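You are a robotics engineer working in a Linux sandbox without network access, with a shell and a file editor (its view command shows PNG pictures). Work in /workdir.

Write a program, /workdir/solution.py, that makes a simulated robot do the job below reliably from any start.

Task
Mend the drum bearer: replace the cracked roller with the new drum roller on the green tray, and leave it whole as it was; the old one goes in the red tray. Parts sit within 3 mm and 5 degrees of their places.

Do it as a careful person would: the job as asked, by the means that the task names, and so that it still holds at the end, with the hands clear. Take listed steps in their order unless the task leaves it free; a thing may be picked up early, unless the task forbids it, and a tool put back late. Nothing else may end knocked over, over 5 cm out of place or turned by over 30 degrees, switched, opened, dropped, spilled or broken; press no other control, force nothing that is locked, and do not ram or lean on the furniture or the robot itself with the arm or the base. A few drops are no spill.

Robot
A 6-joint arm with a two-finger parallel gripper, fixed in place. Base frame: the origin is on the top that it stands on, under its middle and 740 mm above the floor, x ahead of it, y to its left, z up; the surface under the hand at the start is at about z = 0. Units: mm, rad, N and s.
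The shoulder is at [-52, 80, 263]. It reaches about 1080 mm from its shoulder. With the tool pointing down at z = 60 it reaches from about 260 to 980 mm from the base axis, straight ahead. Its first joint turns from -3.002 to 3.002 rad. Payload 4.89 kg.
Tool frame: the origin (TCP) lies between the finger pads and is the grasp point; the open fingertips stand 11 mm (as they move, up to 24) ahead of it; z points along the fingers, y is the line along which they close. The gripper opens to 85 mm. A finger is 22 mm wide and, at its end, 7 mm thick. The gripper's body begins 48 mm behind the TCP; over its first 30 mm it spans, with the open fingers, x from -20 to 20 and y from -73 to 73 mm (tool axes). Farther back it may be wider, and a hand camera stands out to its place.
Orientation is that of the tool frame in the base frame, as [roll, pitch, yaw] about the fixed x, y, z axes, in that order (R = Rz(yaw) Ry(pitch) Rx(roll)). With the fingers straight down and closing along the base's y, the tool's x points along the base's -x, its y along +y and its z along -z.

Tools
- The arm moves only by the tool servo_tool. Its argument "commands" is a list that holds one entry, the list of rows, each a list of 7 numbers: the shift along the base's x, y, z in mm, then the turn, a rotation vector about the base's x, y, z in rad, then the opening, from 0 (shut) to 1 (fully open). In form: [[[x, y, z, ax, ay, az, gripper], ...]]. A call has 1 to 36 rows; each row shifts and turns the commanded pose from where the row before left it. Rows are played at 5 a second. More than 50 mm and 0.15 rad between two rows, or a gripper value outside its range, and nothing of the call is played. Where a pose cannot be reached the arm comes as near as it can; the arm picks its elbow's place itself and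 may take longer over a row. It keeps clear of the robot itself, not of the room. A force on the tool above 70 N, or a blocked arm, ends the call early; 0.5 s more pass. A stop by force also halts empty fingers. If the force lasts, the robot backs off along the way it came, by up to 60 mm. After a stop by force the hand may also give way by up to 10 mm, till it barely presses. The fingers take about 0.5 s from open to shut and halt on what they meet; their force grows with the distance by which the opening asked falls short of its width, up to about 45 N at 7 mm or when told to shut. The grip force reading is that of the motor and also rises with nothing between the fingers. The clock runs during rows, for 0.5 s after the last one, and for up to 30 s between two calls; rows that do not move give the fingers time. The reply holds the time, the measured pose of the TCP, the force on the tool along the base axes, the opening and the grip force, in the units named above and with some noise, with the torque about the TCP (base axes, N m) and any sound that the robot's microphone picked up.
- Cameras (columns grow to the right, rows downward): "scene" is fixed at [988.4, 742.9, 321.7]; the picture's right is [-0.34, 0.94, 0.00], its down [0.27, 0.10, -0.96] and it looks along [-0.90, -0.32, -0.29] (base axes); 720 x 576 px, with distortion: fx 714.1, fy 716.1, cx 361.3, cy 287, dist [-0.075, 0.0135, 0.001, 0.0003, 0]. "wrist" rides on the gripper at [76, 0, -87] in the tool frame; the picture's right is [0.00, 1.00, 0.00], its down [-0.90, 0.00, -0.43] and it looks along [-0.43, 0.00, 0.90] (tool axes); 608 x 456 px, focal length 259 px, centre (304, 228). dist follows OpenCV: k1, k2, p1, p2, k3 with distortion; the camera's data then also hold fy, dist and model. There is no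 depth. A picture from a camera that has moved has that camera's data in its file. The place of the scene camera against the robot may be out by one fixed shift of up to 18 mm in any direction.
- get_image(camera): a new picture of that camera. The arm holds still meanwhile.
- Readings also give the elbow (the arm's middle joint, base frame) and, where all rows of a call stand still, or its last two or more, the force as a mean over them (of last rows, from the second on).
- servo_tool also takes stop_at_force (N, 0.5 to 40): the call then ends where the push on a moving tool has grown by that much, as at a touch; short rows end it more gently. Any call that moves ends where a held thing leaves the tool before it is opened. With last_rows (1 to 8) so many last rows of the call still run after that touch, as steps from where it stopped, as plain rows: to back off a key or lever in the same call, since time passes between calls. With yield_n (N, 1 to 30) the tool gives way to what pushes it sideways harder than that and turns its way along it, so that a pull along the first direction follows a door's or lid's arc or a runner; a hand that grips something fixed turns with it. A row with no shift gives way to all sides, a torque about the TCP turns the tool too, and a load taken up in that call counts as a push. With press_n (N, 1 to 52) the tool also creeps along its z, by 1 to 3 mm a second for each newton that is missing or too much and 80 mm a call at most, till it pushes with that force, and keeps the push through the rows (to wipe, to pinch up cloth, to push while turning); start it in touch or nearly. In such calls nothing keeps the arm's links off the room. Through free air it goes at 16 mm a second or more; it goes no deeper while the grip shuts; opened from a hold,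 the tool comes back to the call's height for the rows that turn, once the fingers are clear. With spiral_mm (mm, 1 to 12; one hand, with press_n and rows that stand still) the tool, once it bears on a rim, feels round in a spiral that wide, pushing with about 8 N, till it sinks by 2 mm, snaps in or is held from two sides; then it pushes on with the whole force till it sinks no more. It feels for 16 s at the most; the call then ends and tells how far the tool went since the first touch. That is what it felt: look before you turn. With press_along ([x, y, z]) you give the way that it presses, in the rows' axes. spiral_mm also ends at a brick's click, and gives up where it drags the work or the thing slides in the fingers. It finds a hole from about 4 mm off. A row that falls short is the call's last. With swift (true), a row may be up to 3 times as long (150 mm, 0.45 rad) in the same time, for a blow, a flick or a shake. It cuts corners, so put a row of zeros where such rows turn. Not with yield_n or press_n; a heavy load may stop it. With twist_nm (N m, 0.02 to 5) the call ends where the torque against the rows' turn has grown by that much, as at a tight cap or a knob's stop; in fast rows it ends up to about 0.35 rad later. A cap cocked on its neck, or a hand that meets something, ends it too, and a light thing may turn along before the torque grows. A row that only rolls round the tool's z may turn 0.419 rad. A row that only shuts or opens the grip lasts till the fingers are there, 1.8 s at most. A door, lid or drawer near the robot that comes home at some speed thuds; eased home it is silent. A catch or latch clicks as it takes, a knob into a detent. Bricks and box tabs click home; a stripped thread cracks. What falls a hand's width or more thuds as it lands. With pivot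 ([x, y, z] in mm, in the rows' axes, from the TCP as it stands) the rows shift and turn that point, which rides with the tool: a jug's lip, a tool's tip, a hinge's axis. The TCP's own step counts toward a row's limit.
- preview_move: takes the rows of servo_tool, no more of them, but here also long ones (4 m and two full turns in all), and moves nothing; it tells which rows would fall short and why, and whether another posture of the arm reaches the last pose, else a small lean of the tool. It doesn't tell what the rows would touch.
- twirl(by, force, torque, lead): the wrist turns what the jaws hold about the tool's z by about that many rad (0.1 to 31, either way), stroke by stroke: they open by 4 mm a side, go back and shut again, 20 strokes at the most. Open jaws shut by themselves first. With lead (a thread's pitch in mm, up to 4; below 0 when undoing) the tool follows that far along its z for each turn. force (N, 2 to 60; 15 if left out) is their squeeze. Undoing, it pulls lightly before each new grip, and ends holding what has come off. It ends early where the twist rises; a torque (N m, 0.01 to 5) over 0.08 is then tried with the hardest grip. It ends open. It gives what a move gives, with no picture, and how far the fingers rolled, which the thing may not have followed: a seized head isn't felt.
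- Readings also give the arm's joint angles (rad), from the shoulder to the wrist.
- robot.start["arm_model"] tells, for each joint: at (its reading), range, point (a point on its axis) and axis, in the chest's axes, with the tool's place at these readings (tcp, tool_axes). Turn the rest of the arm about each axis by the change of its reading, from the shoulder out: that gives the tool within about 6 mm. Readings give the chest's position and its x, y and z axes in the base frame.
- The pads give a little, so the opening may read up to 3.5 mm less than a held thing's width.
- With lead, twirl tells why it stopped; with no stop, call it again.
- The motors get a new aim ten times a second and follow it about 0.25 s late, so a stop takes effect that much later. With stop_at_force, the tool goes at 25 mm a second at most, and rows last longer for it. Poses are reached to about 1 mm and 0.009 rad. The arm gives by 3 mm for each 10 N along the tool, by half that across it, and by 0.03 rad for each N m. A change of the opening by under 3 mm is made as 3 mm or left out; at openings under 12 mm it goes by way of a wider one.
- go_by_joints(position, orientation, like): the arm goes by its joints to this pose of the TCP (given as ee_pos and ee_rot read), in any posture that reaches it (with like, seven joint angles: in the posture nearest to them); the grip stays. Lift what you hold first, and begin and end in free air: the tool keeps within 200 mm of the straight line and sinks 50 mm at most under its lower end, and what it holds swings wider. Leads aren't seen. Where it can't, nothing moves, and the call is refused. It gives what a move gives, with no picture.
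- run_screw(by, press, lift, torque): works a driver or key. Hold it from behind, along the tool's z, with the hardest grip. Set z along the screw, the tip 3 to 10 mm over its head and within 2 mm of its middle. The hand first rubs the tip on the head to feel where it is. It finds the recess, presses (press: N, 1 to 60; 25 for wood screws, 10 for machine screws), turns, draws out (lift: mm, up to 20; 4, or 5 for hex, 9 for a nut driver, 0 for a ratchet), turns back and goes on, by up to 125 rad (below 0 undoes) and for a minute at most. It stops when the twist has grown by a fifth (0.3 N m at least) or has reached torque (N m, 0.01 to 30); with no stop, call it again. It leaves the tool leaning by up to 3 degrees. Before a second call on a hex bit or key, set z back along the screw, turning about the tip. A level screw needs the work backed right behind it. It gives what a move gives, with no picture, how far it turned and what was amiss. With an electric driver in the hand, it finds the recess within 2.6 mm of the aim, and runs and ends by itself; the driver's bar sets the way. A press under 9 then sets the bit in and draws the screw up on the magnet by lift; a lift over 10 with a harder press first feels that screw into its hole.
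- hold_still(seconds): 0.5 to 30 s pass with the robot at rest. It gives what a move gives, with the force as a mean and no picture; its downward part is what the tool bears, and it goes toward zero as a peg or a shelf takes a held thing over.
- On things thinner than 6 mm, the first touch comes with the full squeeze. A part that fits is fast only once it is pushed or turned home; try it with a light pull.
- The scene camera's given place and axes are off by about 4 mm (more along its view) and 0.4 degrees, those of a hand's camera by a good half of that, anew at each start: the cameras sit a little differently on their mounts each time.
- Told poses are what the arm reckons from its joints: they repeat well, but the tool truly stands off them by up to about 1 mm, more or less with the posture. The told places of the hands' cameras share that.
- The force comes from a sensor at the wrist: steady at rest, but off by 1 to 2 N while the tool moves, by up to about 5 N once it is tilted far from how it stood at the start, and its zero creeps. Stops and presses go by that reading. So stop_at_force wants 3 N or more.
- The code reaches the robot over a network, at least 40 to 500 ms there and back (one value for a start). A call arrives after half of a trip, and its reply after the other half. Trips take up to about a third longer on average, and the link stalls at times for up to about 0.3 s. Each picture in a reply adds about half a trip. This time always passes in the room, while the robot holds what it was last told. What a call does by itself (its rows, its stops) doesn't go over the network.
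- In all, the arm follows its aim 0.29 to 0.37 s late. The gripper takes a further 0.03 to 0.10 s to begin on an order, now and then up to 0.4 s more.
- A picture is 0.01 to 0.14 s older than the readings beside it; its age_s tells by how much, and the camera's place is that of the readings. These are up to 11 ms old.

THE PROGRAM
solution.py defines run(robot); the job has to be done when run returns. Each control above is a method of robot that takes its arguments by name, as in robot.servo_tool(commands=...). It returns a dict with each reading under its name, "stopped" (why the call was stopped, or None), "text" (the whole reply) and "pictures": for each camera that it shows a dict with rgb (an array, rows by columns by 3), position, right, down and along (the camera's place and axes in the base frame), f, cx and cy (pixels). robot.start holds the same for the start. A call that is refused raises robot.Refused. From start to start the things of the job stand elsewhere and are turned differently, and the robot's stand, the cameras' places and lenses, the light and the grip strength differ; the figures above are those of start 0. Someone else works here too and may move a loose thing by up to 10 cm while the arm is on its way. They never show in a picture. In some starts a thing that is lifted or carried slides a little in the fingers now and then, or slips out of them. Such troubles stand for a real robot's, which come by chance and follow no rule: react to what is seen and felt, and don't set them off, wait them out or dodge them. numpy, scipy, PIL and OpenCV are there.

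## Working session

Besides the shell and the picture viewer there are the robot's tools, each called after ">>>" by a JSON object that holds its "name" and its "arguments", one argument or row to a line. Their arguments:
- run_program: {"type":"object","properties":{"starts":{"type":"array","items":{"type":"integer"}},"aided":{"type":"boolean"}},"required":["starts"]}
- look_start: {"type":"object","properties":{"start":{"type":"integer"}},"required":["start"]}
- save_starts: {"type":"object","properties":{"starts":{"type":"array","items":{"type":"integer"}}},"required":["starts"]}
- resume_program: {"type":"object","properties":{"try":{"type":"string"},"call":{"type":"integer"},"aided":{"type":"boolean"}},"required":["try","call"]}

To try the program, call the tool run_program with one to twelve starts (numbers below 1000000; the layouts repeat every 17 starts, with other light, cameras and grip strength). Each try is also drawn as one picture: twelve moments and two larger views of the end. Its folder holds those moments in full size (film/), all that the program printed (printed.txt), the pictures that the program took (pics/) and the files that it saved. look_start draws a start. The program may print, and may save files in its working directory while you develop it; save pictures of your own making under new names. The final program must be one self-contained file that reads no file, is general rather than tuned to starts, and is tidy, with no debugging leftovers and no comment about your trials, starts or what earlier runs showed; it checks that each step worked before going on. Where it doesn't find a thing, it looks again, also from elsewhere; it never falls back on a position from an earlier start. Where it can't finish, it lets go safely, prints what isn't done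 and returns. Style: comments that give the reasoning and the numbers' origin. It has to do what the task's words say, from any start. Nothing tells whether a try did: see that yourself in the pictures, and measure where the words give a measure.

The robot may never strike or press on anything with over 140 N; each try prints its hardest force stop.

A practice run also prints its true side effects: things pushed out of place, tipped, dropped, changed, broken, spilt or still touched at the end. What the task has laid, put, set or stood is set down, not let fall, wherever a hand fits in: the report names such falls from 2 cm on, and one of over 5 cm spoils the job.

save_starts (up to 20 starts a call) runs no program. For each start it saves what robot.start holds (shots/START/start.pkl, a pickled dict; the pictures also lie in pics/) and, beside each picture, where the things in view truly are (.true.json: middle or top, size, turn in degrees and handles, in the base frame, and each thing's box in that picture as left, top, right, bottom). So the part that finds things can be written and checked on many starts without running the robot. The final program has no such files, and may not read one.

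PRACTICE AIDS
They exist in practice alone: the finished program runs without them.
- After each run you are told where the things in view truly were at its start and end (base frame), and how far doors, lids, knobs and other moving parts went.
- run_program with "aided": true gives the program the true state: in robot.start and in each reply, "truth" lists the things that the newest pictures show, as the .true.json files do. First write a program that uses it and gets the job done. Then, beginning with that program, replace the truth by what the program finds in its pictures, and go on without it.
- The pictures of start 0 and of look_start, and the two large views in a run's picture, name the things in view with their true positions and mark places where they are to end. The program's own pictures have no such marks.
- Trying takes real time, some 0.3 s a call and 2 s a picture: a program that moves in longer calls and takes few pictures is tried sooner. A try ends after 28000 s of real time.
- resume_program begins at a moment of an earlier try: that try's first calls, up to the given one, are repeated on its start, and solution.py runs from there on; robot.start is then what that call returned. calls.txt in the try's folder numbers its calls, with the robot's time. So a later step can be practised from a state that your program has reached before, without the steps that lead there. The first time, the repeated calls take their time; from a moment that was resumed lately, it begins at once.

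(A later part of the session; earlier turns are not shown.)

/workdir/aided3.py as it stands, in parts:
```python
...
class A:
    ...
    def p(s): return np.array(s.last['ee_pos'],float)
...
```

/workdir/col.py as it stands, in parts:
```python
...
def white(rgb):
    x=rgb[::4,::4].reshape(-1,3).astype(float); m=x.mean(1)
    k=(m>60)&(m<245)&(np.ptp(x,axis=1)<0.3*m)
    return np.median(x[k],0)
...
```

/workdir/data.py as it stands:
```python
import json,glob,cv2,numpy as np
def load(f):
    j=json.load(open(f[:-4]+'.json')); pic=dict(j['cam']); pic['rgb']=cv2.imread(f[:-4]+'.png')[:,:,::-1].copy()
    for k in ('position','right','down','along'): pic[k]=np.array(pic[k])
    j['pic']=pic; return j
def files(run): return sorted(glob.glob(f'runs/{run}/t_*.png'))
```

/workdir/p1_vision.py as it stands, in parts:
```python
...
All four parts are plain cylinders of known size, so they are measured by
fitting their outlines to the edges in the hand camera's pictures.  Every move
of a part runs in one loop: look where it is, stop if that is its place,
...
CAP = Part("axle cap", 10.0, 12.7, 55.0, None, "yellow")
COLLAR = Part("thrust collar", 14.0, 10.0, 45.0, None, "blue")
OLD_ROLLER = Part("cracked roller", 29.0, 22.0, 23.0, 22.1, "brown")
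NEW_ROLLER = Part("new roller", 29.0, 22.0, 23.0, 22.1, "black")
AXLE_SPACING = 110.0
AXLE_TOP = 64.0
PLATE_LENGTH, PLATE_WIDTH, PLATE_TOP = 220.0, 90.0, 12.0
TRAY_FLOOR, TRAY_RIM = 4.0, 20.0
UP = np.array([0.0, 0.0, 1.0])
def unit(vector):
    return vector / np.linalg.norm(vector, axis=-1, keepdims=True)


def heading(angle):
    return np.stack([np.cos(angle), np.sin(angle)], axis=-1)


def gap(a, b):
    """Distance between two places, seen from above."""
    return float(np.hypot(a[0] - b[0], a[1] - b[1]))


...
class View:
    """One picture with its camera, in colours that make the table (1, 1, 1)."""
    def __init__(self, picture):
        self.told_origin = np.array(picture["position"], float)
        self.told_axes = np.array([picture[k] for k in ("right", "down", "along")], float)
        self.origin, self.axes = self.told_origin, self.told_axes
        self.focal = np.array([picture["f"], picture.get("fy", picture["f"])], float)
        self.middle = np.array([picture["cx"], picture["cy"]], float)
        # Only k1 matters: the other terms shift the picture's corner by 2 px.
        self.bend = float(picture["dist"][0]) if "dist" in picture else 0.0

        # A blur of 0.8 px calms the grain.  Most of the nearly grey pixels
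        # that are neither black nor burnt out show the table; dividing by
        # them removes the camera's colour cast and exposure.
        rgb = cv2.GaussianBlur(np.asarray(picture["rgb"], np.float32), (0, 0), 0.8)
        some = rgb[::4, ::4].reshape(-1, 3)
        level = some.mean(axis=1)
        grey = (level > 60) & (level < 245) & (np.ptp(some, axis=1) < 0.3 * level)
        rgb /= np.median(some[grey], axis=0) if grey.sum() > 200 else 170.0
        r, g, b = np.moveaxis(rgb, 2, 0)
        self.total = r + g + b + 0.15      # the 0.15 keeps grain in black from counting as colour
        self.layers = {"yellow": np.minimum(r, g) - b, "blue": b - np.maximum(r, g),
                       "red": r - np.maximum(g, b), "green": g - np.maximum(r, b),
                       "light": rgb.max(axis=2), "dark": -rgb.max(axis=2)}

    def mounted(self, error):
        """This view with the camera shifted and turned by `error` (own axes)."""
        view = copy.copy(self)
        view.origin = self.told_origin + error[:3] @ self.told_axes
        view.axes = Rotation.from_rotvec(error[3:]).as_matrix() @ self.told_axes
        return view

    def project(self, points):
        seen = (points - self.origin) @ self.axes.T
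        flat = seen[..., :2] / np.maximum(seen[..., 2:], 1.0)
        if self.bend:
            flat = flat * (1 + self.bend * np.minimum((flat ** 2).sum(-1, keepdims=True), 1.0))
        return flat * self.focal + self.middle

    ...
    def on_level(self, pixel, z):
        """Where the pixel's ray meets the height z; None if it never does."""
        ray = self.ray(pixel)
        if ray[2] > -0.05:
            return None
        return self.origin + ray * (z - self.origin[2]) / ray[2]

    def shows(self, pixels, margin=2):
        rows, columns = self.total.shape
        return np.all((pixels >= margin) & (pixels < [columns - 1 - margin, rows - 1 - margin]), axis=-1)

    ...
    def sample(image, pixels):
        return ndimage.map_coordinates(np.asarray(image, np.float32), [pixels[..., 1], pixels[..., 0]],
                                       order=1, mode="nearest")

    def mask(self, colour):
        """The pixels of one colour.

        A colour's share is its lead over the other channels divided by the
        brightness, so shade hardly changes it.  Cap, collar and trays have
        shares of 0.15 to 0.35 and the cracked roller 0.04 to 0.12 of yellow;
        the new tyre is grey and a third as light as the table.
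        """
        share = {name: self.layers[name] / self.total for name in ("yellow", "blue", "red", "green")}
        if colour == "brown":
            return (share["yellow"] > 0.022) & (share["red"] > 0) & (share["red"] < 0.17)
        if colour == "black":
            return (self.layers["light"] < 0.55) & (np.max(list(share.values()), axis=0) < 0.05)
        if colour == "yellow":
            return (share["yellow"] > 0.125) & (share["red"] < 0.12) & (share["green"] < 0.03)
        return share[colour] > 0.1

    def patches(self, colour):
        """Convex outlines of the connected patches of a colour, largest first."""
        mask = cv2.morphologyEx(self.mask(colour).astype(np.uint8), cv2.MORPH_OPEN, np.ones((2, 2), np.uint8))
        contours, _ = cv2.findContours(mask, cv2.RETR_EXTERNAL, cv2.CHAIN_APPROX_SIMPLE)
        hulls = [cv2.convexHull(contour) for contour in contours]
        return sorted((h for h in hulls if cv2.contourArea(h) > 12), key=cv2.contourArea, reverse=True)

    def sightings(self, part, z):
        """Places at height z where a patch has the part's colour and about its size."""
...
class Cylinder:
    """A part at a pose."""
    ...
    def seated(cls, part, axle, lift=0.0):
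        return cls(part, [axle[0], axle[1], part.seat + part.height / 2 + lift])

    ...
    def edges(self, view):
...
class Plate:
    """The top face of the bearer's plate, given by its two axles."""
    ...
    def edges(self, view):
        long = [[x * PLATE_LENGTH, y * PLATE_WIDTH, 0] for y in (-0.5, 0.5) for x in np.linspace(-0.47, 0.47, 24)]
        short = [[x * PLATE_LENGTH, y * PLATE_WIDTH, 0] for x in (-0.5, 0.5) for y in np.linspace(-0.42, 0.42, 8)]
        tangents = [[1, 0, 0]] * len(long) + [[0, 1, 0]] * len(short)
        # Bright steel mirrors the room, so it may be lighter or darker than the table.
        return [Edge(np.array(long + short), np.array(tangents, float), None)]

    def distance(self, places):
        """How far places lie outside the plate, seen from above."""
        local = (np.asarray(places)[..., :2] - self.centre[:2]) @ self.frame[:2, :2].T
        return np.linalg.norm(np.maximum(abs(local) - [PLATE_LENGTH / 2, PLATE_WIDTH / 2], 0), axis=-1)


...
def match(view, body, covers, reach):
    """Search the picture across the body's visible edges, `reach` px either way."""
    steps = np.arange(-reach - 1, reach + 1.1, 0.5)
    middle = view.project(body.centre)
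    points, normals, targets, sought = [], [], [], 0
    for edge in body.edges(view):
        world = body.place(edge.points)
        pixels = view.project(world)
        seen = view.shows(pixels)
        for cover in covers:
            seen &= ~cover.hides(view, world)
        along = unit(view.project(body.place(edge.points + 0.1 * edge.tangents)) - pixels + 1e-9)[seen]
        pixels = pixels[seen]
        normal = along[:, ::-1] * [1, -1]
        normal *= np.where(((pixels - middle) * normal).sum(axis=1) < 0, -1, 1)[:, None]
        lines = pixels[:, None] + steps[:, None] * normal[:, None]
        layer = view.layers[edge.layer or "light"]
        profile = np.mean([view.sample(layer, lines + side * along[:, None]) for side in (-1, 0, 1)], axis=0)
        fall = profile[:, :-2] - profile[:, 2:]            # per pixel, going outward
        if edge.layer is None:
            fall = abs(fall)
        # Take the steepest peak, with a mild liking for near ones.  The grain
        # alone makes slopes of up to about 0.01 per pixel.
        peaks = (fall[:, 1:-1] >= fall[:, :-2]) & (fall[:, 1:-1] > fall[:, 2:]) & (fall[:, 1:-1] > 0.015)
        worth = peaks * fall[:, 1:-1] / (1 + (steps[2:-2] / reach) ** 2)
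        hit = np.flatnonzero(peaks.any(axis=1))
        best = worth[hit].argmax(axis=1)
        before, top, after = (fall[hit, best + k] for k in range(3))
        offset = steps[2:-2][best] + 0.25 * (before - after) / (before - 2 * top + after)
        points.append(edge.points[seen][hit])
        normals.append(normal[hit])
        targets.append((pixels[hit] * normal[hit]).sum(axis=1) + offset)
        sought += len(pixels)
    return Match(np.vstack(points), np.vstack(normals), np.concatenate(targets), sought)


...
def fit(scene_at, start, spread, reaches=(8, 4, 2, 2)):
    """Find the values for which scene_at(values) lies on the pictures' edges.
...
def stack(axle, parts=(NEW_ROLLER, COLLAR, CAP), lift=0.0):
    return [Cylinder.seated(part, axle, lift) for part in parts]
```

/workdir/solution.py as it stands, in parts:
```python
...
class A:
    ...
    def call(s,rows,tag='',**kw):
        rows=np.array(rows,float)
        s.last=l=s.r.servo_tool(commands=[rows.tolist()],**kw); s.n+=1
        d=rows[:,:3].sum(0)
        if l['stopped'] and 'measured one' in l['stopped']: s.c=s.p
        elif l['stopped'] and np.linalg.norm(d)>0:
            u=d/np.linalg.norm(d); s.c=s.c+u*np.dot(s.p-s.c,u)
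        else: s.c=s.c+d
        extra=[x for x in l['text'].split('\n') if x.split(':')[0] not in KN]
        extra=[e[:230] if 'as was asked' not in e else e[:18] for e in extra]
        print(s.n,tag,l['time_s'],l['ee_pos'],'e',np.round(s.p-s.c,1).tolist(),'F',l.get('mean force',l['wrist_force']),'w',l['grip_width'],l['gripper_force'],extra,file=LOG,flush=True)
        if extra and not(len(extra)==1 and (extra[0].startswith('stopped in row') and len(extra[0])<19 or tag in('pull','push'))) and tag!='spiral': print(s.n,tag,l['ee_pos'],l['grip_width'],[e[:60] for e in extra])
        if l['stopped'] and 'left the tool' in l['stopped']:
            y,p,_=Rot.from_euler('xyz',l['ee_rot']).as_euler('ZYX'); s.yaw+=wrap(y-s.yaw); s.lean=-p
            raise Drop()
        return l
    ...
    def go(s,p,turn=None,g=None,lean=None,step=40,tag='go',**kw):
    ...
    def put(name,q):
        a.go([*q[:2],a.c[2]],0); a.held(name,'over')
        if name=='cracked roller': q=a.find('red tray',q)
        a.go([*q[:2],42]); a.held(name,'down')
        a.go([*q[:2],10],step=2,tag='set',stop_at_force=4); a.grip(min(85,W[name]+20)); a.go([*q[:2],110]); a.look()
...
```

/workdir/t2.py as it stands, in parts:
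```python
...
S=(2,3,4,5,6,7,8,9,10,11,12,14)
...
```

```bash
cd /workdir; cat >> p1_vision.py <<'E'


def fit_part(views, guess, spread, tilt_spread, reaches):
    """Fit a part's centre and axis, starting from the Cylinder `guess`."""
    def posed(values):
        return Cylinder(guess.part, values[:3], guess.axis + values[3:] @ guess.frame[:2])

    values, score = fit(lambda values: [(view, [posed(values)]) for view in views],
                        [*guess.centre, 0, 0], [*spread, tilt_spread, tilt_spread], reaches)
    return posed(values), score


def fit_held(view, guess, closing):
    """Fit a part between the pads, where it can only slide and swivel about `closing`."""
    across = unit(np.cross(closing, guess.axis))

    def posed(values):
        return Cylinder(guess.part, guess.centre + values[:3] @ [across, guess.axis, closing],
                        guess.axis * np.cos(values[3]) + across * np.sin(values[3]))

    values, score = fit(lambda values: [(view, [posed(values)])], [0] * 4, [2, 2, 0.7, 0.1], (6, 3, 2, 2))
    return posed(values), score
E
cat > t5.py <<'E'
import data, numpy as np, cv2, time, pickle, json, sys, glob
from p1_vision import *
from t1 import T
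from t2 import S
np.set_printoptions(precision=1,suppress=True,linewidth=200)
cal=pickle.load(open('cal.pkl','rb'))
P={'axle cap':CAP,'thrust collar':COLLAR,'cracked roller':OLD_ROLLER,'drum roller':NEW_ROLLER}
for s in S[::2]:
    x=cal[s]; ref=None; line=''
    for f in data.files(f'013_start{s}'):
        j=data.load(f)
        if j['pic']['f']>300: continue
        part=None
        for t in j['truth']:
            if t['name'] in P and np.linalg.norm(np.array(t['centre'])-j['pos'])<26 and abs(j['w']-2*P[t['name']].radius)<1.5: part=P[t['name']]; c=np.array(t['centre'],float)
        if part is None:
            if line: print(s,line)
            ref=None; line=''; continue
        v=View(j['pic']).mounted(x[:6]); R=Rotation.from_euler('xyz',j['rot']); p=np.array(j['pos'])
        if ref is None:
            if part is CAP: c[2]-=.65
            b,su=fit_part([v],Cylinder(part,c),[2,2,.7],.02,(4,2,2)); ref=R.inv().apply([b.centre-p,b.axis])
            line='%s %s %.2f'%(part.name[:8],ref[0],su)
        else:
            g=Cylinder(part,p+R.apply(ref[0]),R.apply(ref[1]))
            b,su=fit_held(v,g,R.apply([0,1,0]))
            line+=' |%s %.0f %.2f'%(R.inv().apply(b.centre-g.centre),np.degrees(np.cross(g.axis,b.axis)@R.apply([0,1,0])),su)
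E
python t5.py
```

```text
2 axle cap [ 0.4  0.6 18.7] 0.68 |[-1.1 -0.1  1.9] -3 0.82 |[-2.1  0.1  2.9] -8 0.70 |[-1.5 -0.   1.5] -0 0.73
2 thrust c [ 0.   0.4 18.5] 0.86 |[-0.3 -0.2  1. ] -5 0.89 |[-0.8 -0.   1.1] -1 0.88 |[-0.3 -0.2  0.8] -2 0.86
2 cracked  [-0.1  0.4 12.1] 0.67 |[ 0.6 -0.2 -0.4] 0 0.83 |[ 0.4 -0.2 -0.2] 1 0.85 |[-0.6 -0.3  0.1] -0 0.72
2 new roll [-0.8  0.2 14.7] 0.81 |[ 0.  -0.  -0.2] 1 0.92 |[-0.1 -0.3 -0.1] 1 0.94 |[ 0.  -0.  -0.2] 1 0.92 |[ 0.1  0.1 -0.4] 1 0.90
2 thrust c [ 0.3  0.4 20.3] 0.64 |[-0.8 -0.1  0.2] -0 0.86 |[-0.3 -0.4  0.1] -3 0.89 |[-0.3 -0.1  0.1] -4 0.91 |[-0.1 -0.1 -0.5] -3 0.75
2 axle cap [-0.4  1.1 20.6] 0.57 |[-2.3 -0.3  2.9] -8 0.84 |[-0.9 -0.7  1.5] -3 0.73 |[-1.2 -0.6  1.3] -2 0.84 |[-0.1 -0.4  0.1] 1 0.79
4 axle cap [-0.5  0.2 20.3] 0.71 |[-1.7 -0.2  1. ] -3 0.75 |[-2.4  0.   2.2] -7 0.77 |[-1.7 -0.1  1.4] -5 0.75
4 thrust c [-1.8  0.5 20.8] 0.82 |[-0.4 -0.7  0.7] -2 0.82 |[-0.6 -0.5  0.8] -1 0.80 |[-0.2 -0.3  0.3] -1 0.73
4 cracked  [-0.4  0.2 12.1] 0.76 |[-0.   0.   0.2] 0 0.82 |[-0.  -0.2 -0.1] 0 0.87 |[ 0.4 -0.3  0.1] 0 0.79
4 new roll [-0.6 -0.5 16.5] 0.85 |[-0.  -0.  -0.2] -0 0.92 |[-0.2  0.5  0. ] -0 0.96 |[-0.4  0.3  0.1] -0 0.97 |[-0.5  0.5  0.3] -0 0.96
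4 thrust c [-1.7  0.3 20.6] 0.66 |[-0.4  0.   0.9] -1 0.79 |[-0.4 -0.1  0.4] -2 0.77 |[-0.  -0.   0.5] -3 0.79 |[-0.1 -0.5  0.5] -3 0.79
4 axle cap [-1.4  0.5 19.9] 0.64 |[-1.6 -0.3  2.9] -8 0.73 |[-0.6 -0.1  1.4] -3 0.70 |[-0.5  0.1  1.1] -2 0.68 |[-0.4 -0.3  0.7] -1 0.61
8 axle cap [ 0.2  0.  19.2] 0.71 |[-1.1 -0.1  1.8] -3 0.75 |[-0.4  0.2  0.5] -1 0.70 |[-0.2  0.3 -0.1] -1 0.61
8 thrust c [-0.8 -0.  20.3] 0.88 |[-0.3 -0.   0.7] -3 0.89 |[-0.3  0.1  0.1] -2 0.88 |[ 0.3 -0.3  0.2] -2 0.77
8 cracked  [ 0.8  0.1 12.1] 0.79 |[-0.   0.  -0.1] -0 0.80 |[ 0.3  0.1 -0.4] 0 0.89 |[ 0.3 -0.3 -0.4] 0 0.78
8 new roll [ 0.1  0.1 16.1] 0.88 |[-0.3 -0.1 -0.3] 0 0.91 |[-0.3 -0.1 -0.3] -0 0.95 |[-0.3  0.  -0.1] -0 0.95 |[-0.3  0.  -0.4] 0 0.94
8 thrust c [-0.3  0.  20.3] 0.73 |[-0.3 -0.2  0.2] -3 0.93 |[-0.2 -0.3  0.2] -3 0.86 |[ 0.1 -0.  -0.1] -3 0.79 |[ 0.3  0.1 -0.2] -3 0.84
8 axle cap [-0.4  0.2 20.2] 0.59 |[-0.4 -0.3  0.8] -3 0.71 |[-0.2 -0.2  1.2] -2 0.80 |[ 0.3 -0.2  0.6] -1 0.71 |[ 0.5  0.  -1.3] -0 0.71
10 axle cap [-0.2  0.3 20.4] 0.73 |[-1.  -0.5  1.2] -1 0.82 |[-1.9 -0.2  2.6] -5 0.80 |[-1.4  0.1  1.2] -3 0.79
10 thrust c [-0.2  0.2 20.2] 0.79 |[-0.4 -0.1  1.2] -3 0.80 |[-0.4 -0.2  0.5] -2 0.89 |[-0.4 -0.2  0.4] -2 0.86
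10 cracked  [ 0.1  0.1 11.7] 0.77 |[-0.2 -0.2  0.3] -0 0.86 |[ 0.2 -0.2  0.1] 0 0.89 |[-0.  -0.3  0.2] 0 0.81
10 new roll [-0.3 -0.2 16.1] 0.83 |[-0.1  0.2 -0.1] 0 0.92 |[0.  0.2 0. ] 0 0.96 |[-0.1  0.3  0.3] 0 0.97 |[-0.2  0.4 -0.1] -0 0.96
10 thrust c [ 0.2  0.  20.6] 0.79 |[-1.   0.1  0.7] -2 0.89 |[-0.   0.1  0.7] -2 0.79 |[ 0.2 -0.3  0.4] -4 0.77 |[-0.   0.  -0.1] -4 0.70
10 axle cap [-0.1  0.2 20.4] 0.73 |[-2.  -0.4  2.2] -5 0.82 |[-0.7 -0.2  1.2] -2 0.79 |[-0.8 -0.2  1.2] -2 0.80 |[-0.3  0.   0.1] 1 0.70
12 axle cap [ 0.5  0.3 19.7] 0.70 |[-1.7 -0.1  2.5] -5 0.75 |[-2.1 -0.2  2.9] -11 0.79 |[-1.5  0.1  2.4] -8 0.70
12 thrust c [ 0.2  0.2 20.2] 0.95 |[-0.5  0.   1.5] -3 0.84 |[-1.  -0.   1.4] 2 0.80 |[ 0.2 -0.1  0. ] -2 0.80
12 cracked  [ 0.4  0.2 12.3] 0.78 |[-0.   0.3  0.1] -0 0.81 |[ 0.3  0.1 -0.1] 0 0.89 |[ 0.1 -0.2 -0.2] 0 0.82
12 new roll [-0.4  0.2 15.5] 0.81 |[ 0.3 -0.1 -0.2] 1 0.90 |[0.  0.4 0.2] 0 0.92 |[ 0.1 -0.1  0.2] 0 0.94 |[0.  0.  0.1] 0 0.91
12 thrust c [-0.2  0.5 20.3] 0.70 |[-1.2 -0.2  1.6] 1 0.79 |[-0.6 -0.3  1.1] -2 0.79 |[-0.4 -0.2  1.2] -3 0.77 |[-0.3 -0.2  0.5] -2 0.73
12 axle cap [-0.2  0.3 20.6] 0.70 |[-2.3 -0.1  2.6] -10 0.75 |[-1.2 -0.   1.8] -3 0.77 |[-1.2 -0.3  1. ] -2 0.75 |[ 0.   0.1 -0.6] -0 0.71
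```

```bash
cd /workdir; cp p1_vision.py p1_old.py; python - <<'E'
s=open('p1_vision.py').read()
a=s.index('        r, g, b = np.moveaxis'); b=s.index('    def mounted')
s=s[:a]+'''        self.planes = r, g, b = cv2.split(rgb)
        # A colour's share is its lead over the other channels divided by the
        # brightness, so shade hardly changes it.  The 0.15 keeps the grain in
        # black from counting as colour.
        total = r + g + b + 0.15
        self.layers = {"yellow": (np.minimum(r, g) - b) / total, "blue": (b - np.maximum(r, g)) / total,
                       "red": (r - np.maximum(g, b)) / total, "green": (g - np.maximum(r, b)) / total,
                       "light": rgb.max(axis=2), "dark": -rgb.max(axis=2)}

'''+s[b:]
s=s.replace("self.total.shape","self.planes[0].shape")
a=s.index('        A colour\'s share is its lead over the other channels divided by the\n        bright'); b=s.index('        if colour == "brown"')
s=s[:a]+'''        Cap, collar and trays have shares of 0.15 to 0.35 of their colours, the
        cracked roller 0.04 to 0.12 of yellow; the new tyre is grey and a third
        as light as the table.
        """
        share = {name: self.layers[name] for name in ("yellow", "blue", "red", "green")}
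'''+s[b:]
a=s.index('        layer = view.layers[edge.layer or "light"]'); b=s.index('        points.append(edge.points[seen][hit])')
s=s[:a]+'''        # Three parallel lines are averaged against the grain.
        lines = np.stack([lines + side * along[:, None] for side in (-1, 0, 1)])
        colours = np.stack([view.sample(plane, lines).mean(axis=0) for plane in view.planes], axis=-1)
        slope = np.linalg.norm(colours[:, 3:-1] - colours[:, 1:-3], axis=-1)
        # An edge lies where the colour changes fastest; it counts by how far the
        # body's own layer falls across it, with a mild liking for near ones.
        fall = slope[:, 1:-1]
        if edge.layer:
            profile = view.sample(view.layers[edge.layer], lines).mean(axis=0)
            fall = profile[:, :-6] - profile[:, 6:]
        peaks = (slope[:, 1:-1] >= slope[:, :-2]) & (slope[:, 1:-1] > slope[:, 2:]) & (fall > 0.035)
        hit = np.flatnonzero(peaks.any(axis=1))
        best = (peaks * fall / (1 + (steps[3:-3] / reach) ** 2))[hit].argmax(axis=1)
        before, top, after = (slope[hit, best + k] for k in range(3))
        offset = steps[3:-3][best] + 0.25 * (before - after) / (before - 2 * top + after)
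'''+s[b:]
s=s.replace("np.arange(-reach - 1, reach + 1.1, 0.5)","np.arange(-reach - 1.5, reach + 1.6, 0.5)")
open('p1_vision.py','w').write(s)
E
python t2.py; python t4.py | tail -3; python t5.py | grep -v roll
```

```text
2 0.4s 0.93 [ 3.04 -2.19  1.58] [-0.13  0.22 -0.19] dc [ 0.31 -0.04] do [ 0.62 -0.08] z 0.00 L 110.14 [0.05 0.12] [ 0.09 -0.13] | sub [-0.03  0.05] -0.00
3 0.4s 0.90 [ 1.58 -1.28 -1.03] [ 0.03 -0.22 -0.21] dc [0.08 0.32] do [-0.77  0.62] z 0.00 L 110.43 [0.19 0.16] [ 0.25 -0.13] | sub [ 0.06 -0.04] -0.00
4 0.4s 0.96 [-0.74 -1.27 -4.46] [ 0.08 -0.15  0.19] dc [-1.05  1.27] do [-0.3   0.91] z 0.00 L 110.04 [0.22 0.05] [0.14 0.18] | sub [-0.01 -0.07] -0.00
5 0.4s 0.95 [-1.11 -1.3   0.47] [ 0.35 -0.25  0.12] dc [-0.04  0.22] do [-0.58  0.34] z 0.00 L 110.23 [0.05 0.07] [0.05 0.36] | sub [-0.03 -0.07] -0.00
6 0.4s 0.92 [-0.4   3.4  -0.86] [ 0.18  0.1  -0.12] dc [ 0.54 -0.18] do [ 0.21 -0.13] z 0.00 L 110.14 [-0.03 -0.05] [ 0.01 -0.15] | sub [-0.01  0.02] -0.00
7 0.4s 0.93 [-0.29 -0.3   2.27] [0.17 0.36 0.06] dc [ 0.18 -0.21] do [ 0.1  -0.08] z 0.00 L 110.43 [0.16 0.22] [ 0.01 -0.01] | sub [0.03 0.02] -0.00
8 0.4s 0.95 [ 1.86  1.07 -2.41] [-0.   -0.13 -0.06] dc [0.05 0.15] do [-0.18 -0.03] z 0.00 L 110.23 [ 0.27 -0.13] [0.2  0.13] | sub [-0.   -0.03] -0.00
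9 0.4s 0.92 [ 2.7   0.81 -3.19] [ 0.25 -0.05 -0.16] dc [0.15 0.03] do [-0.17  0.81] z 0.00 L 110.41 [ 0.05 -0.14] [ 0.27 -0.1 ] | sub [ 0.09 -0.04] -0.00
10 0.4s 0.92 [0.15 1.49 1.51] [0.2  0.15 0.1 ] dc [-0.17  0.03] do [-0.94  0.06] z 0.00 L 110.27 [0.11 0.06] [0.19 0.13] | sub [ 0.04 -0.02] -0.00
11 0.4s 0.96 [ 0.08  0.02 -1.96] [0.32 0.04 0.08] dc [-0.51  1.09] do [-0.08  0.21] z 0.00 L 110.07 [0.25 0.09] [-0.09 -0.12] | sub [ 0.03 -0.1 ] -0.00
12 0.4s 0.94 [ 0.44 -0.03 -8.12] [ 0.18 -0.02 -0.14] dc [-1.31  0.1 ] do [-1.82 -0.16] z 0.00 L 110.36 [-0.16  0.12] [ 0.04 -0.16] | sub [ 0.01 -0.04] -0.00
14 0.4s 0.92 [-0.15  0.98  5.69] [0.51 0.01 0.09] dc [0.28 0.29] do [-0.25  0.54] z 0.00 L 110.23 [ 0.06 -0.05] [ 0.07 -0.02] | sub [-0.05 -0.07] -0.00
12 0.94 [ 0.4   0.63 -8.58] z 1.15 L 109.99 [0.   0.02] [-0.14 -0.12 -0.11  0.05 -1.49  0.13  0.   -0.05]
14 0.94 [-0.14  1.15  4.95] z 0.55 L 110.32 [ 0.03 -0.02] [ 0.09 -0.18  0.06  0.09 -1.64  0.33  0.    0.03]
[-0.06 -0.22 -0.02  0.05 -1.63  0.25  0.    0.06]
2 axle cap [ 0.2  0.4 18.7] 0.91 |[-0.7 -0.1  1.4] -2 0.96 |[-0.8 -0.   1.5] -1 0.98 |[-0.8 -0.1  0.8] -1 0.98
2 thrust c [ 0.   0.5 18.7] 0.91 |[-0.  -0.3  0.4] -3 0.93 |[-0.2 -0.   0.3] -2 0.93 |[ 0.3 -0.3 -0.1] -2 0.89
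2 cracked  [-0.   0.4 12.1] 0.64 |[ 0.5 -0.2 -0.3] 0 0.83 |[ 0.3 -0.2 -0.3] 0 0.85 |[-0.5 -0.3 -0. ] -0 0.67
2 thrust c [ 0.6  0.3 20. ] 0.88 |[-0.8 -0.1  0.2] -1 0.88 |[-0.7 -0.3  0.4] -2 0.88 |[-0.4 -0.  -0. ] -2 0.89 |[-0.4 -0.  -0.1] -2 0.86
2 axle cap [-0.4  0.2 20.9] 0.91 |[-1.   0.3  0.8] -1 0.98 |[-0.6 -0.2  0.7] -1 0.96 |[-0.5  0.2 -0. ] -0 0.96 |[-0.2  0.1 -0.2] 1 0.89
4 axle cap [-0.6  0.2 20.2] 0.93 |[-1.6 -0.2  0.7] -0 0.96 |[-1.1 -0.   0.6] -1 0.98 |[-1.3 -0.1  0.9] -0 0.98
4 thrust c [-1.8  0.4 21. ] 0.89 |[-0.3 -0.5  0.3] -2 0.93 |[ 0.  -0.4 -0.1] -1 0.86 |[-0.  -0.2 -0.2] -1 0.89
4 cracked  [-0.4  0.2 12.1] 0.77 |[-0.  -0.   0.2] 0 0.82 |[ 0.  -0.2 -0.2] 0 0.85 |[ 0.4 -0.3  0.1] 0 0.79
4 thrust c [-1.5  0.2 20.5] 0.84 |[0.1 0.1 0.3] -1 0.88 |[-0.7 -0.1  0.6] -1 0.86 |[-0.3 -0.   0.6] -3 0.91 |[-0.3 -0.5  0.7] -2 0.80
4 axle cap [-1.5  0.2 20.1] 0.96 |[-0.3  0.   1.2] -1 0.98 |[-0.7  0.2  1.2] -1 0.93 |[-0.3  0.1  0.5] -0 0.88 |[-0.1 -0.   0.1] 1 0.84
8 axle cap [-0.2 -0.1 19.3] 0.93 |[-0.9  0.   1.6] -1 0.95 |[-0.5  0.1  1.2] -1 0.91 |[-0.   0.2  0.1] -1 0.95
8 thrust c [-0.5  0.  20.2] 0.93 |[-0.2  0.   0.2] -2 0.95 |[ 0.   0.1 -0.4] -3 0.95 |[ 0.3 -0.3 -0. ] -1 0.95
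8 cracked  [ 0.9  0.1 12.1] 0.79 |[ 0.   0.  -0.2] -0 0.83 |[ 0.3  0.1 -0.4] 0 0.89 |[ 0.3 -0.3 -0.4] 0 0.78
8 thrust c [ 0.2  0.  19.9] 0.91 |[-0.2 -0.1  0.1] -3 0.98 |[-0.5 -0.2  0.2] -1 0.96 |[-0.3  0.   0.2] -4 0.93 |[-0.2  0.1  0.3] -2 0.91
8 axle cap [-0.1 -0.1 20.2] 0.91 |[-0.3 -0.   0.5] -1 0.93 |[-0.4  0.   0.7] -1 0.93 |[-0.   0.   0.4] -0 0.88 |[-0.2  0.1 -1. ] 0 0.70
10 axle cap [ 0.   0.3 20. ] 0.93 |[-0.7 -0.5  0.6] -1 0.93 |[-0.6 -0.2  1. ] -2 0.98 |[-0.8  0.1  0.4] -0 0.98
10 thrust c [-0.2  0.1 20.4] 0.86 |[-0.1 -0.1  0.4] -1 0.93 |[ 0.1 -0.2  0. ] -2 0.93 |[-0.2 -0.  -0. ] -2 0.91
10 cracked  [ 0.1  0.1 11.7] 0.77 |[-0.2 -0.2  0.3] -0 0.86 |[ 0.2 -0.2  0. ] 0 0.89 |[ 0.  -0.3  0.2] 0 0.81
10 thrust c [ 0.4 -0.  20.5] 0.91 |[-0.5 -0.   0.2] -2 0.89 |[-0.1  0.   0.5] -1 0.91 |[-0.1 -0.3  0.6] -3 0.91 |[-0.2  0.1  0.2] -3 0.82
10 axle cap [ 0.2 -0.  20.2] 0.95 |[-0.9 -0.3  0.7] -2 0.96 |[-0.7 -0.1  0.7] -2 0.96 |[-0.5 -0.2  0.4] -0 0.95 |[-0.   0.2 -0.6] 1 0.73
12 axle cap [ 0.7  0.2 19.4] 0.95 |[-1.8 -0.   2.2] -3 1.00 |[-1.5 -0.1  2.2] -3 1.00 |[-1.3  0.2  2. ] -2 0.98
12 thrust c [ 0.4  0.3 20.4] 0.93 |[-0.2  0.   0.7] -2 0.93 |[-0.4 -0.1  0.5] -1 0.88 |[ 0.1 -0.  -0.2] -1 0.93
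12 cracked  [ 0.4  0.2 12.3] 0.77 |[-0.   0.3  0.1] -0 0.81 |[ 0.4  0.1 -0.2] 0 0.85 |[ 0.2 -0.2 -0.3] 1 0.82
12 thrust c [ 0.1  0.5 20.1] 0.86 |[-0.8 -0.2  1.1] -1 0.98 |[-0.6 -0.3  0.9] -1 0.89 |[-0.5 -0.2  1. ] -1 0.86 |[-0.5 -0.2  0.9] 2 0.86
12 axle cap [-0.1  0.4 20.4] 0.96 |[-1.4 -0.2  1.3] -2 1.00 |[-1.3 -0.1  1.4] -2 0.98 |[-0.9 -0.4  0.2] -1 0.91 |[ 0.2 -0.  -0.7] 0 0.77
```

```bash
cd /workdir; cat > geo.py <<'E'
import json, numpy as np
from scipy.spatial.transform import Rotation as Rot
def att(yaw,lean): return Rot.from_euler('ZYX',[yaw,-lean,np.pi])
a=np.linspace(0,6.28,16)
H=np.vstack([np.c_[r*np.cos(a),r*np.sin(a),a*0-z] for r,z in ((40,100),(45,150),(50,200),(55,300))]+[[[x,y,-z] for x in (-20,20) for y in (-73,73) for z in (48,78)],[[x,y,11] for x in (-11,11) for y in (-50,50)],[[100,y,-z] for y in (-22,22) for z in (75,110)]])
for s in range(17):
    T={}
    for cam in ('wrist','scene'):
        for t in json.load(open(f'shots/{s}/pics/000_{cam}.true.json'))['things']:
            if t['name']=='drum roller' and t['centre'][2]>30: t['name']='twin'
            T[t['name']]=t
    L=T['bearer leaflet']; c=np.array(T['cracked roller']['centre']); y=np.radians(L['yaw']); u=np.array([np.cos(y),np.sin(y)]); n=np.array([-u[1],u[0]]); lc=np.array(L['centre'][:2])
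    if (lc-c[:2])@n<0: n=-n
    g=np.array([[*(lc+u*p+n*(-96.5+134*q)),265*q] for p in np.linspace(-210,210,60) for q in np.linspace(0,1,40)])
    def cl(p,z,turn,lean):
        R=att(np.arctan2(p[1],p[0]-60)+np.pi+turn,np.radians(lean)); P=R.apply(H)+[p[0],p[1],z]
        return int(np.linalg.norm(P[:,None]-g[None],axis=2).min())
    nr=np.array(T['drum roller']['centre']) if 'drum roller' in T else np.array(T['green tray']['centre'])
    rp=lambda p:'%3d@%4d'%(np.hypot(p[0]-60,p[1]),np.degrees(np.arctan2(p[1],p[0]-60)))
    print('%2d'%s,'c',rp(c),[cl(c,95,t,l) for t,l in ((0,0),(1.3,0),(-1.3,0),(0,25),(0,35))],cl(c,40,0,25),'new',rp(nr),[cl(nr,95,t,25) for t in (0,.8,-.8)],cl(nr,28,0,25),'red',rp(T['red tray']['centre']),[cl(T['red tray']['centre'],95,t,0) for t in (0,.8,-.8)], 'off',np.round(Rot.from_euler('z',-T['green tray']['yaw'],degrees=True).apply(nr-T['green tray']['centre'])[:2]))
E
python geo.py
```

```text
Traceback (most recent call last):
  File "/workdir/geo.py", line 20, in <module>
    print('%2d'%s,'c',rp(c),[cl(c,95,t,l) for t,l in ((0,0),(1.3,0),(-1.3,0),(0,25),(0,35))],cl(c,40,0,25),'new',rp(nr),[cl(nr,95,t,25) for t in (0,.8,-.8)],cl(nr,28,0,25),'red',rp(T['red tray']['centre']),[cl(T['red tray']['centre'],95,t,0) for t in (0,.8,-.8)], 'off',np.round(Rot.from_euler('z',-T['green tray']['yaw'],degrees=True).apply(nr-T['green tray']['centre'])[:2]))
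                                                                                                                                                                                                                                                                                                           ~^^^^^^^^^^^^^^
KeyError: 'green tray'
```

```bash
cd /workdir; python - <<'E'
s=open('geo.py').read()
s=s.replace("    L=T['bearer","    T.setdefault('green tray',dict(centre=T['drum roller']['centre'],yaw=0)) if 'drum roller' in T else None\n    L=T['bearer")
open('geo.py','w').write(s)
E
python geo.py
```

```text
 0 c 470@  80 [169, 182, 167, 158, 152] 133 new 305@ 118 [172, 166, 157] 142 red 729@  71 [196, 197, 182] off [0. 0.]
 1 c 489@ -58 [99, 121, 103, 90, 84] 65 new 215@ -24 [195, 199, 212] 169 red 676@ -73 [162, 177, 164] off [0. 0.]
 2 c 554@ -33 [222, 223, 211, 222, 223] 206 new 310@ -50 [161, 152, 192] 137 red 746@ -17 [159, 153, 144] off [ 40. -20.]Traceback (most recent call last):
  File "/workdir/geo.py", line 13, in <module>
    L=T['bearer leaflet']; c=np.array(T['cracked roller']['centre']); y=np.radians(L['yaw']); u=np.array([np.cos(y),np.sin(y)]); n=np.array([-u[1],u[0]]); lc=np.array(L['centre'][:2])
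      ~^^^^^^^^^^^^^^^^^^
KeyError: 'bearer leaflet'
```

```bash
cd /workdir; python - <<'E'
s=open('geo.py').read()
s=s.replace("""    for cam in ('wrist','scene'):
        for t in json.load(open(f'shots/{s}/pics/000_{cam}.true.json'))['things']:""","""    import glob
    for f in glob.glob(f'shots/{s}/pics/*.true.json')+glob.glob(f'runs/0*_start{s}/t_00[357].json'):
        j=json.load(open(f))
        for t in j.get('things') or j['truth']:""").replace("    L=T['bearer","    if 'bearer leaflet' not in T or 'red tray' not in T or 'green tray' not in T: print(s,list(T)); continue\n    L=T['bearer")
open('geo.py','w').write(s)
E
python geo.py
```

```text
 0 c 470@  80 [169, 182, 167, 158, 152] 133 new 305@ 118 [172, 166, 157] 142 red 729@  71 [196, 197, 182] off [ 39. -21.]
 1 c 489@ -58 [99, 121, 103, 90, 84] 65 new 215@ -24 [195, 199, 212] 169 red 676@ -73 [162, 177, 164] off [ 40. -20.]
 2 c 554@ -33 [222, 223, 211, 222, 223] 206 new 310@ -50 [161, 152, 192] 137 red 746@ -17 [159, 153, 144] off [ 40. -20.]
 3 c 465@  82 [158, 171, 156, 147, 141] 123 new 298@ 126 [164, 154, 159] 134 red 692@  71 [154, 160, 161] off [ 40. -19.]
 4 c 534@  72 [206, 235, 208, 198, 192] 173 new 354@ 110 [140, 136, 128] 111 red 785@  68 [172, 180, 183] off [ 40. -19.]
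 5 c 493@  85 [141, 158, 142, 131, 125] 106 new 305@ 124 [167, 164, 183] 141 red 701@  70 [171, 189, 175] off [ 40. -20.]
 6 c 351@  -4 [155, 170, 155, 145, 138] 120 new 216@  51 [177, 159, 179] 149 red 605@ -20 [156, 164, 166] off [ 41. -20.]
 7 c 522@  74 [204, 228, 210, 195, 189] 170 new 359@ 105 [165, 166, 147] 137 red 765@  68 [187, 194, 197] off [ 40. -19.]
 8 c 500@  85 [145, 158, 143, 134, 128] 110 new 314@ 124 [201, 196, 210] 175 red 687@  71 [154, 175, 153] off [ 40. -20.]
 9 c 392@  71 [256, 285, 257, 246, 240] 223 new 310@ 119 [156, 149, 156] 127 red 689@  71 [143, 162, 146] off [ 40. -21.]
10 c 516@  67 [247, 281, 245, 238, 233] 215 new 343@ 103 [148, 154, 143] 118 red 812@  73 [150, 151, 139] off [ 40. -20.]
11 c 483@  79 [188, 209, 191, 178, 172] 153 new 313@ 119 [162, 157, 147] 132 red 713@  71 [183, 190, 192] off [ 40. -20.]
12 c 541@  73 [181, 206, 185, 172, 166] 147 new 355@ 103 [153, 151, 131] 122 red 807@  68 [140, 146, 149] off [ 40. -21.]
13 c 502@ -59 [114, 136, 119, 105, 99] 80 new 210@ -23 [182, 178, 161] 152 red 738@ -69 [187, 186, 171] off [0. 0.]
14 c 409@ -52 [113, 128, 112, 102, 96] 77 new 208@  -2 [170, 158, 179] 143 red 609@ -71 [163, 174, 170] off [ 40. -20.]
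15 ['drum bearer', 'twin', 'thrust collar', 'drum roller', 'axle cap', 'cracked roller', 'bearer scrap', 'bearer leaflet', 'green tray']
16 c 688@ -37 [311, 313, 296, 311, 312] 300 new 306@ -50 [169, 159, 193] 146 red 670@ -18 [112, 114, 109] off [0. 0.]
```

```bash
cd /workdir; cat >> p1_vision.py <<'E'


# ------------------------------------------------------------- finding things

# True parts get a support of 0.7 to 1; the leaflet's drawings stay under 0.3.
CONFIRMED = 0.5


def looks_cracked(view, roller):
    """The cracked roller is brown and tan all over, a sound one black and white."""
    ring = np.column_stack([heading(np.linspace(0, 2 * np.pi, 24)) * 25.5, np.full(24, roller.part.height / 2)])
    return view.sample(view.mask("brown"), view.project(roller.place(ring))).mean() > 0.45


def sight_stacks(view):
    """Places of complete stacks (roller, collar, cap) in a picture."""
    fits = [fit(lambda axle: [(view, stack(axle))], place[:2], [10, 10], (4, 2, 2))
            for place in view.sightings(CAP, CAP.seat + CAP.height / 2)]
    return [axle for axle, score in sorted(fits, key=lambda f: -f[1]) if score > CONFIRMED]


def fit_bearer(views, axle, twin, parts, covers=(), reaches=(8, 4, 2, 2)):
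    """Fit the plate, the sound twin stack and `parts` on the axle being mended."""
    def axles(values):
        return values[:2] + AXLE_SPACING * heading(values[2]), values[:2]

    def scene_at(values):
        axle, twin = axles(values)
        bodies = [Plate(axle, twin), *stack(twin), *stack(axle, parts), *covers]
        return [(view, bodies) for view in views]

    values, score = fit(scene_at, [*twin, np.arctan2(*(axle - twin)[::-1])], [5, 5, 0.15], reaches)
    return *axles(values), score


def sight_bearer(views, parts):
    """The axle being mended and its twin: finds the sound stack, then the plate round it."""
    fits = [fit_bearer([view], twin + heading(angle), twin, parts, reaches=(10, 5, 2))
            for view in views for twin in sight_stacks(view)
            if not looks_cracked(view, stack(twin)[0]) for angle in np.arange(0, 2 * np.pi, 0.25)]
    if not fits:
        return None
    axle, twin, score = max(fits, key=lambda f: f[2])
    # The twin alone makes up 0.6 of the edge points, so more than that is asked.
    cracked = any(looks_cracked(view, stack(axle)[0]) for view in views)
    return (axle, twin) if score > 0.65 and (cracked or OLD_ROLLER not in parts) else None


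def sight_tray(view, colour):
    """Outline of as much of a tray (260 x 220 mm) as the picture shows, or None."""
    for hull in view.patches(colour)[:4]:
        corners = [view.on_level(pixel, TRAY_RIM / 2) for pixel in hull[:, 0]]
        if all(corner is not None for corner in corners):
            outline = np.array(corners, np.float32)[:, :2].copy()
            if cv2.contourArea(outline) > 12000 and max(cv2.minAreaRect(outline)[1]) < 330:
                return outline
    return None


def middle_of(outline):
    moments = cv2.moments(outline)
    return np.array([moments["m10"], moments["m01"]]) / moments["m00"]


def depth_in(outline, place):
    """How far a place lies inside an outline; negative outside."""
    return cv2.pointPolygonTest(outline, (float(place[0]), float(place[1])), True)


def measure(part, views, places, possible):
    """The part's pose in two or more views, or None.

    Starts from the given places and from every patch of the part's colour:
    upright first, and on its side if that doesn't fit well.
    """
    def attempt(guess):
        body, score = fit_part(views, guess, [12, 12, 12], 0.3, (10, 5, 2, 2))
        cracked = part.disc and any(looks_cracked(view, body) for view in views)
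        return body, score if possible(body) and bool(cracked) == (part is OLD_ROLLER) else 0.0

    def seen_at(z):
        return [place for view in views for place in view.sightings(part, z)]

    fits = [attempt(Cylinder(part, place)) for place in [*places, *seen_at(part.height / 2 + TRAY_FLOOR)]]
    if max((score for _, score in fits), default=0) < 0.8:
        fits += [attempt(Cylinder(part, place, [*heading(angle), rise]))
                 for place in seen_at(part.radius + 2) for angle in np.arange(6) * np.pi / 3 for rise in (0.1, 1.0)]
    body, score = max(fits, key=lambda f: f[1], default=(None, 0))
    return body if score > CONFIRMED else None


def bare_table(views, plate, around):
    """Places on a 4 mm grid, with how much bare table each has round it.

    Bare is what is grey, about as light as the table and free of edges.  The
    plate counts as bare here; the caller keeps off it by its known shape.
    """
    steps = np.arange(-320, 321, 4.0)
    grid = np.stack([*np.meshgrid(around[0] + steps, around[1] + steps), np.zeros((len(steps),) * 2)], axis=-1)
    bare = plate.distance(grid) < 20
    for view in views:
        pixels = view.project(grid)
        light = view.sample(view.layers["light"], pixels)
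        colour = np.max([view.sample(view.layers[name], pixels) for name in ("yellow", "blue", "red", "green")], axis=0)
        contrast = ndimage.maximum_filter(light, 3) - ndimage.minimum_filter(light, 3)
        bare |= view.shows(pixels) & (abs(light - 1) < 0.45) & (colour < 0.04) & (contrast < 0.1)
    room = 4 * ndimage.distance_transform_edt(np.pad(bare, 1))[1:-1, 1:-1]
    return grid[..., :2].reshape(-1, 2), room.ravel()
E
cat > p2_arm.py <<'E'


# -------------------------------------------------------------------- the arm

class Mishap(Exception):
    """A step went wrong; looking again and repeating it may mend that."""


class Unfinished(Exception):
    """The job can't be carried on."""


FIRST_JOINT = np.array([60.0, 0.0])     # where the arm's upright axis stands
FULLY_OPEN = 85.0
STILL = [0.0] * 6

# `yaw` is the side that the hand's camera is on; `lean` tips the fingers
# toward that side, about the line along which they close.
Pose = namedtuple("Pose", "position yaw lean")


def attitude(yaw, lean):
    return Rotation.from_euler("ZYX", [yaw, -lean, np.pi])


def azimuth(place):
    return float(np.arctan2(place[1] - FIRST_JOINT[1], place[0] - FIRST_JOINT[0]))


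def inward(place):
    """The yaw with the camera toward the base: the last joint is then mid-range."""
    return azimuth(place) + np.pi


def wrap(angle):
    return (angle + np.pi) % (2 * np.pi) - np.pi


def over(place, z, turn=0.0, lean=0.0):
    return Pose(np.array([place[0], place[1], z], float), inward(place) + turn, lean)


def raised(pose, by):
    return pose._replace(position=pose.position + by * UP)


def at_least(pose, z):
    return raised(pose, max(0.0, z - pose.position[2]))


class Arm:
    """Moves, grips and listens."""

    def __init__(self, robot):
        self.robot, self.reply = robot, robot.start
        self.opening = FULLY_OPEN
        self.held_width = None      # while set, every call checks that the part is still there
        self.sounds = ""

    @property
    def pose(self):
        position = np.array(self.reply["ee_pos"], float)
        yaw, pitch, _ = Rotation.from_euler("xyz", self.reply["ee_rot"]).as_euler("ZYX")
        return Pose(position, inward(position) + wrap(yaw - inward(position)), -pitch)

    @property
    def push(self):
        """The force with which the hand bears down; negative for a pull."""
        return self.reply.get("mean force", self.reply["wrist_force"])[2]

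    @property
    def grips_something(self):
        return self.opening < 10 and self.reply["grip_width"] > self.opening + 4

    def send(self, rows, openings=None, **options):
        """Play rows of shift and turn; tells whether they were stopped early."""
        openings = openings or [self.opening] * len(rows)
        self.opening = openings[-1]
        commands = [[*map(float, row), opening / FULLY_OPEN] for row, opening in zip(rows, openings)]
        self.reply = self.robot.servo_tool(commands=[commands], **options)
        self.sounds += f" {self.reply.get('heard') or ''}"
        if self.held_width and abs(self.reply["grip_width"] - self.held_width) > 4:
            self.held_width = None
            raise Mishap("it slipped in the fingers")
        return bool(self.reply["stopped"])

    def play(self, rows, touch=None):
        """Play any number of rows and a still one, since the arm follows 0.35 s late."""
        rows = [*rows, STILL]
        options = {"stop_at_force": touch} if touch else {}
        return any(self.send(rows[i:i + 36], **options) for i in range(0, len(rows), 36))

    def shift(self, z, step, touch=None):
        """Go up or down from the commanded pose, as is right when in contact."""
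        count = max(1, int(np.ceil(abs(z) / step)))
        return self.play([[0, 0, z / count, 0, 0, 0]] * count, touch)

    def rows_to(self, goal, step):
        start = self.pose
        way, yaw, lean = goal.position - start.position, goal.yaw - start.yaw, goal.lean - start.lean
        count = int(max(1, np.ceil(np.linalg.norm(way) / step), np.ceil(np.hypot(yaw, lean) / 0.12)))
        attitudes = [Rotation.from_euler("xyz", self.reply["ee_rot"])]
        attitudes += [attitude(start.yaw + yaw * k / count, start.lean + lean * k / count) for k in range(1, count + 1)]
        return [[*way / count, *(b * a.inv()).as_rotvec()] for a, b in zip(attitudes, attitudes[1:])]

    def move(self, goal, step=40.0):
        """Go straight through free air.  A second go takes out what a press has left."""
        for _ in range(2):
            if self.play(self.rows_to(goal, step)):
                raise Mishap("the arm was stopped on its way")
            if np.linalg.norm(self.pose.position - goal.position) < 3:
                return
        raise Mishap("the arm fell short of its goal")

    def ease_down(self, goal):
        """Go down to a pose by feel; tells whether something was in the way.

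        A single move ends up to 1 mm off.  Each of three short ones starts
        from the measured pose and takes out the last one's error, which
        leaves about 0.3 mm.
        """
        height = self.pose.position[2] - goal.position[2]
        return any(self.play(self.rows_to(raised(goal, z), 4.0), touch=7)
                   for z in (min(7, height * 0.7), min(3, height * 0.3), 0))

    def reaches(self, poses):
        rows, last = [], self.pose
        for pose in poses:
            turn = attitude(pose.yaw, pose.lean) * attitude(last.yaw, last.lean).inv()
            rows.append([*map(float, pose.position - last.position), *map(float, turn.as_rotvec()), 1.0])
            last = pose
        return "would fall short" not in self.robot.preview_move(commands=[rows])["text"]

    def set_fingers(self, opening):
        self.held_width = None
        self.send([STILL] * 2, [min(opening, FULLY_OPEN)] * 2)
E
cat > p3_job.py <<'E'


# -------------------------------------------------------------------- the job

HIGH = 320.0        # TCP height that passes over the leaflet (265 mm)
LOOK = 100.0        # TCP height for close looks: the fingertips clear the caps (69 mm)
CARRY = 80.0        # height of a carried part's underside, over the caps too
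FINGER_PLAY = 16.0  # the fingers go down this much wider than the part
# Near its base the arm can't point straight down, but can with leaning fingers.
LEANS = (0.0, 0.26, 0.44, 0.61)
# Leaning back brings the camera down to the table, leaning far forward the wrist.
LEAN_RANGE = (-0.3, 1.1)
UPRIGHT = 0.14      # a part tilted less than this is simply picked up


def grasp_pose(body, yaw, lean):
    """The pose in which the pads close across the part's diameter.

    The fingertips' lowest corner comes 7 mm under its middle, but stays 2 mm
    over what it rests on.  A finger is 22 mm wide, and its tip swings from
    24 mm ahead of the TCP when shut to 11 mm when open.
    """
    lowest = max(body.underside + 2, body.centre[2] - 7)
    tip = np.interp(2 * body.part.radius, [0, 28, 58, 85], [24, 23.7, 19.4, 11])
    pads = np.array([*body.centre[:2], lowest + 11 * abs(np.sin(lean)) + 5 * np.cos(lean)])
    return Pose(pads - attitude(yaw, lean).apply([0, 0, tip - 5]), yaw, lean)


class Hold:
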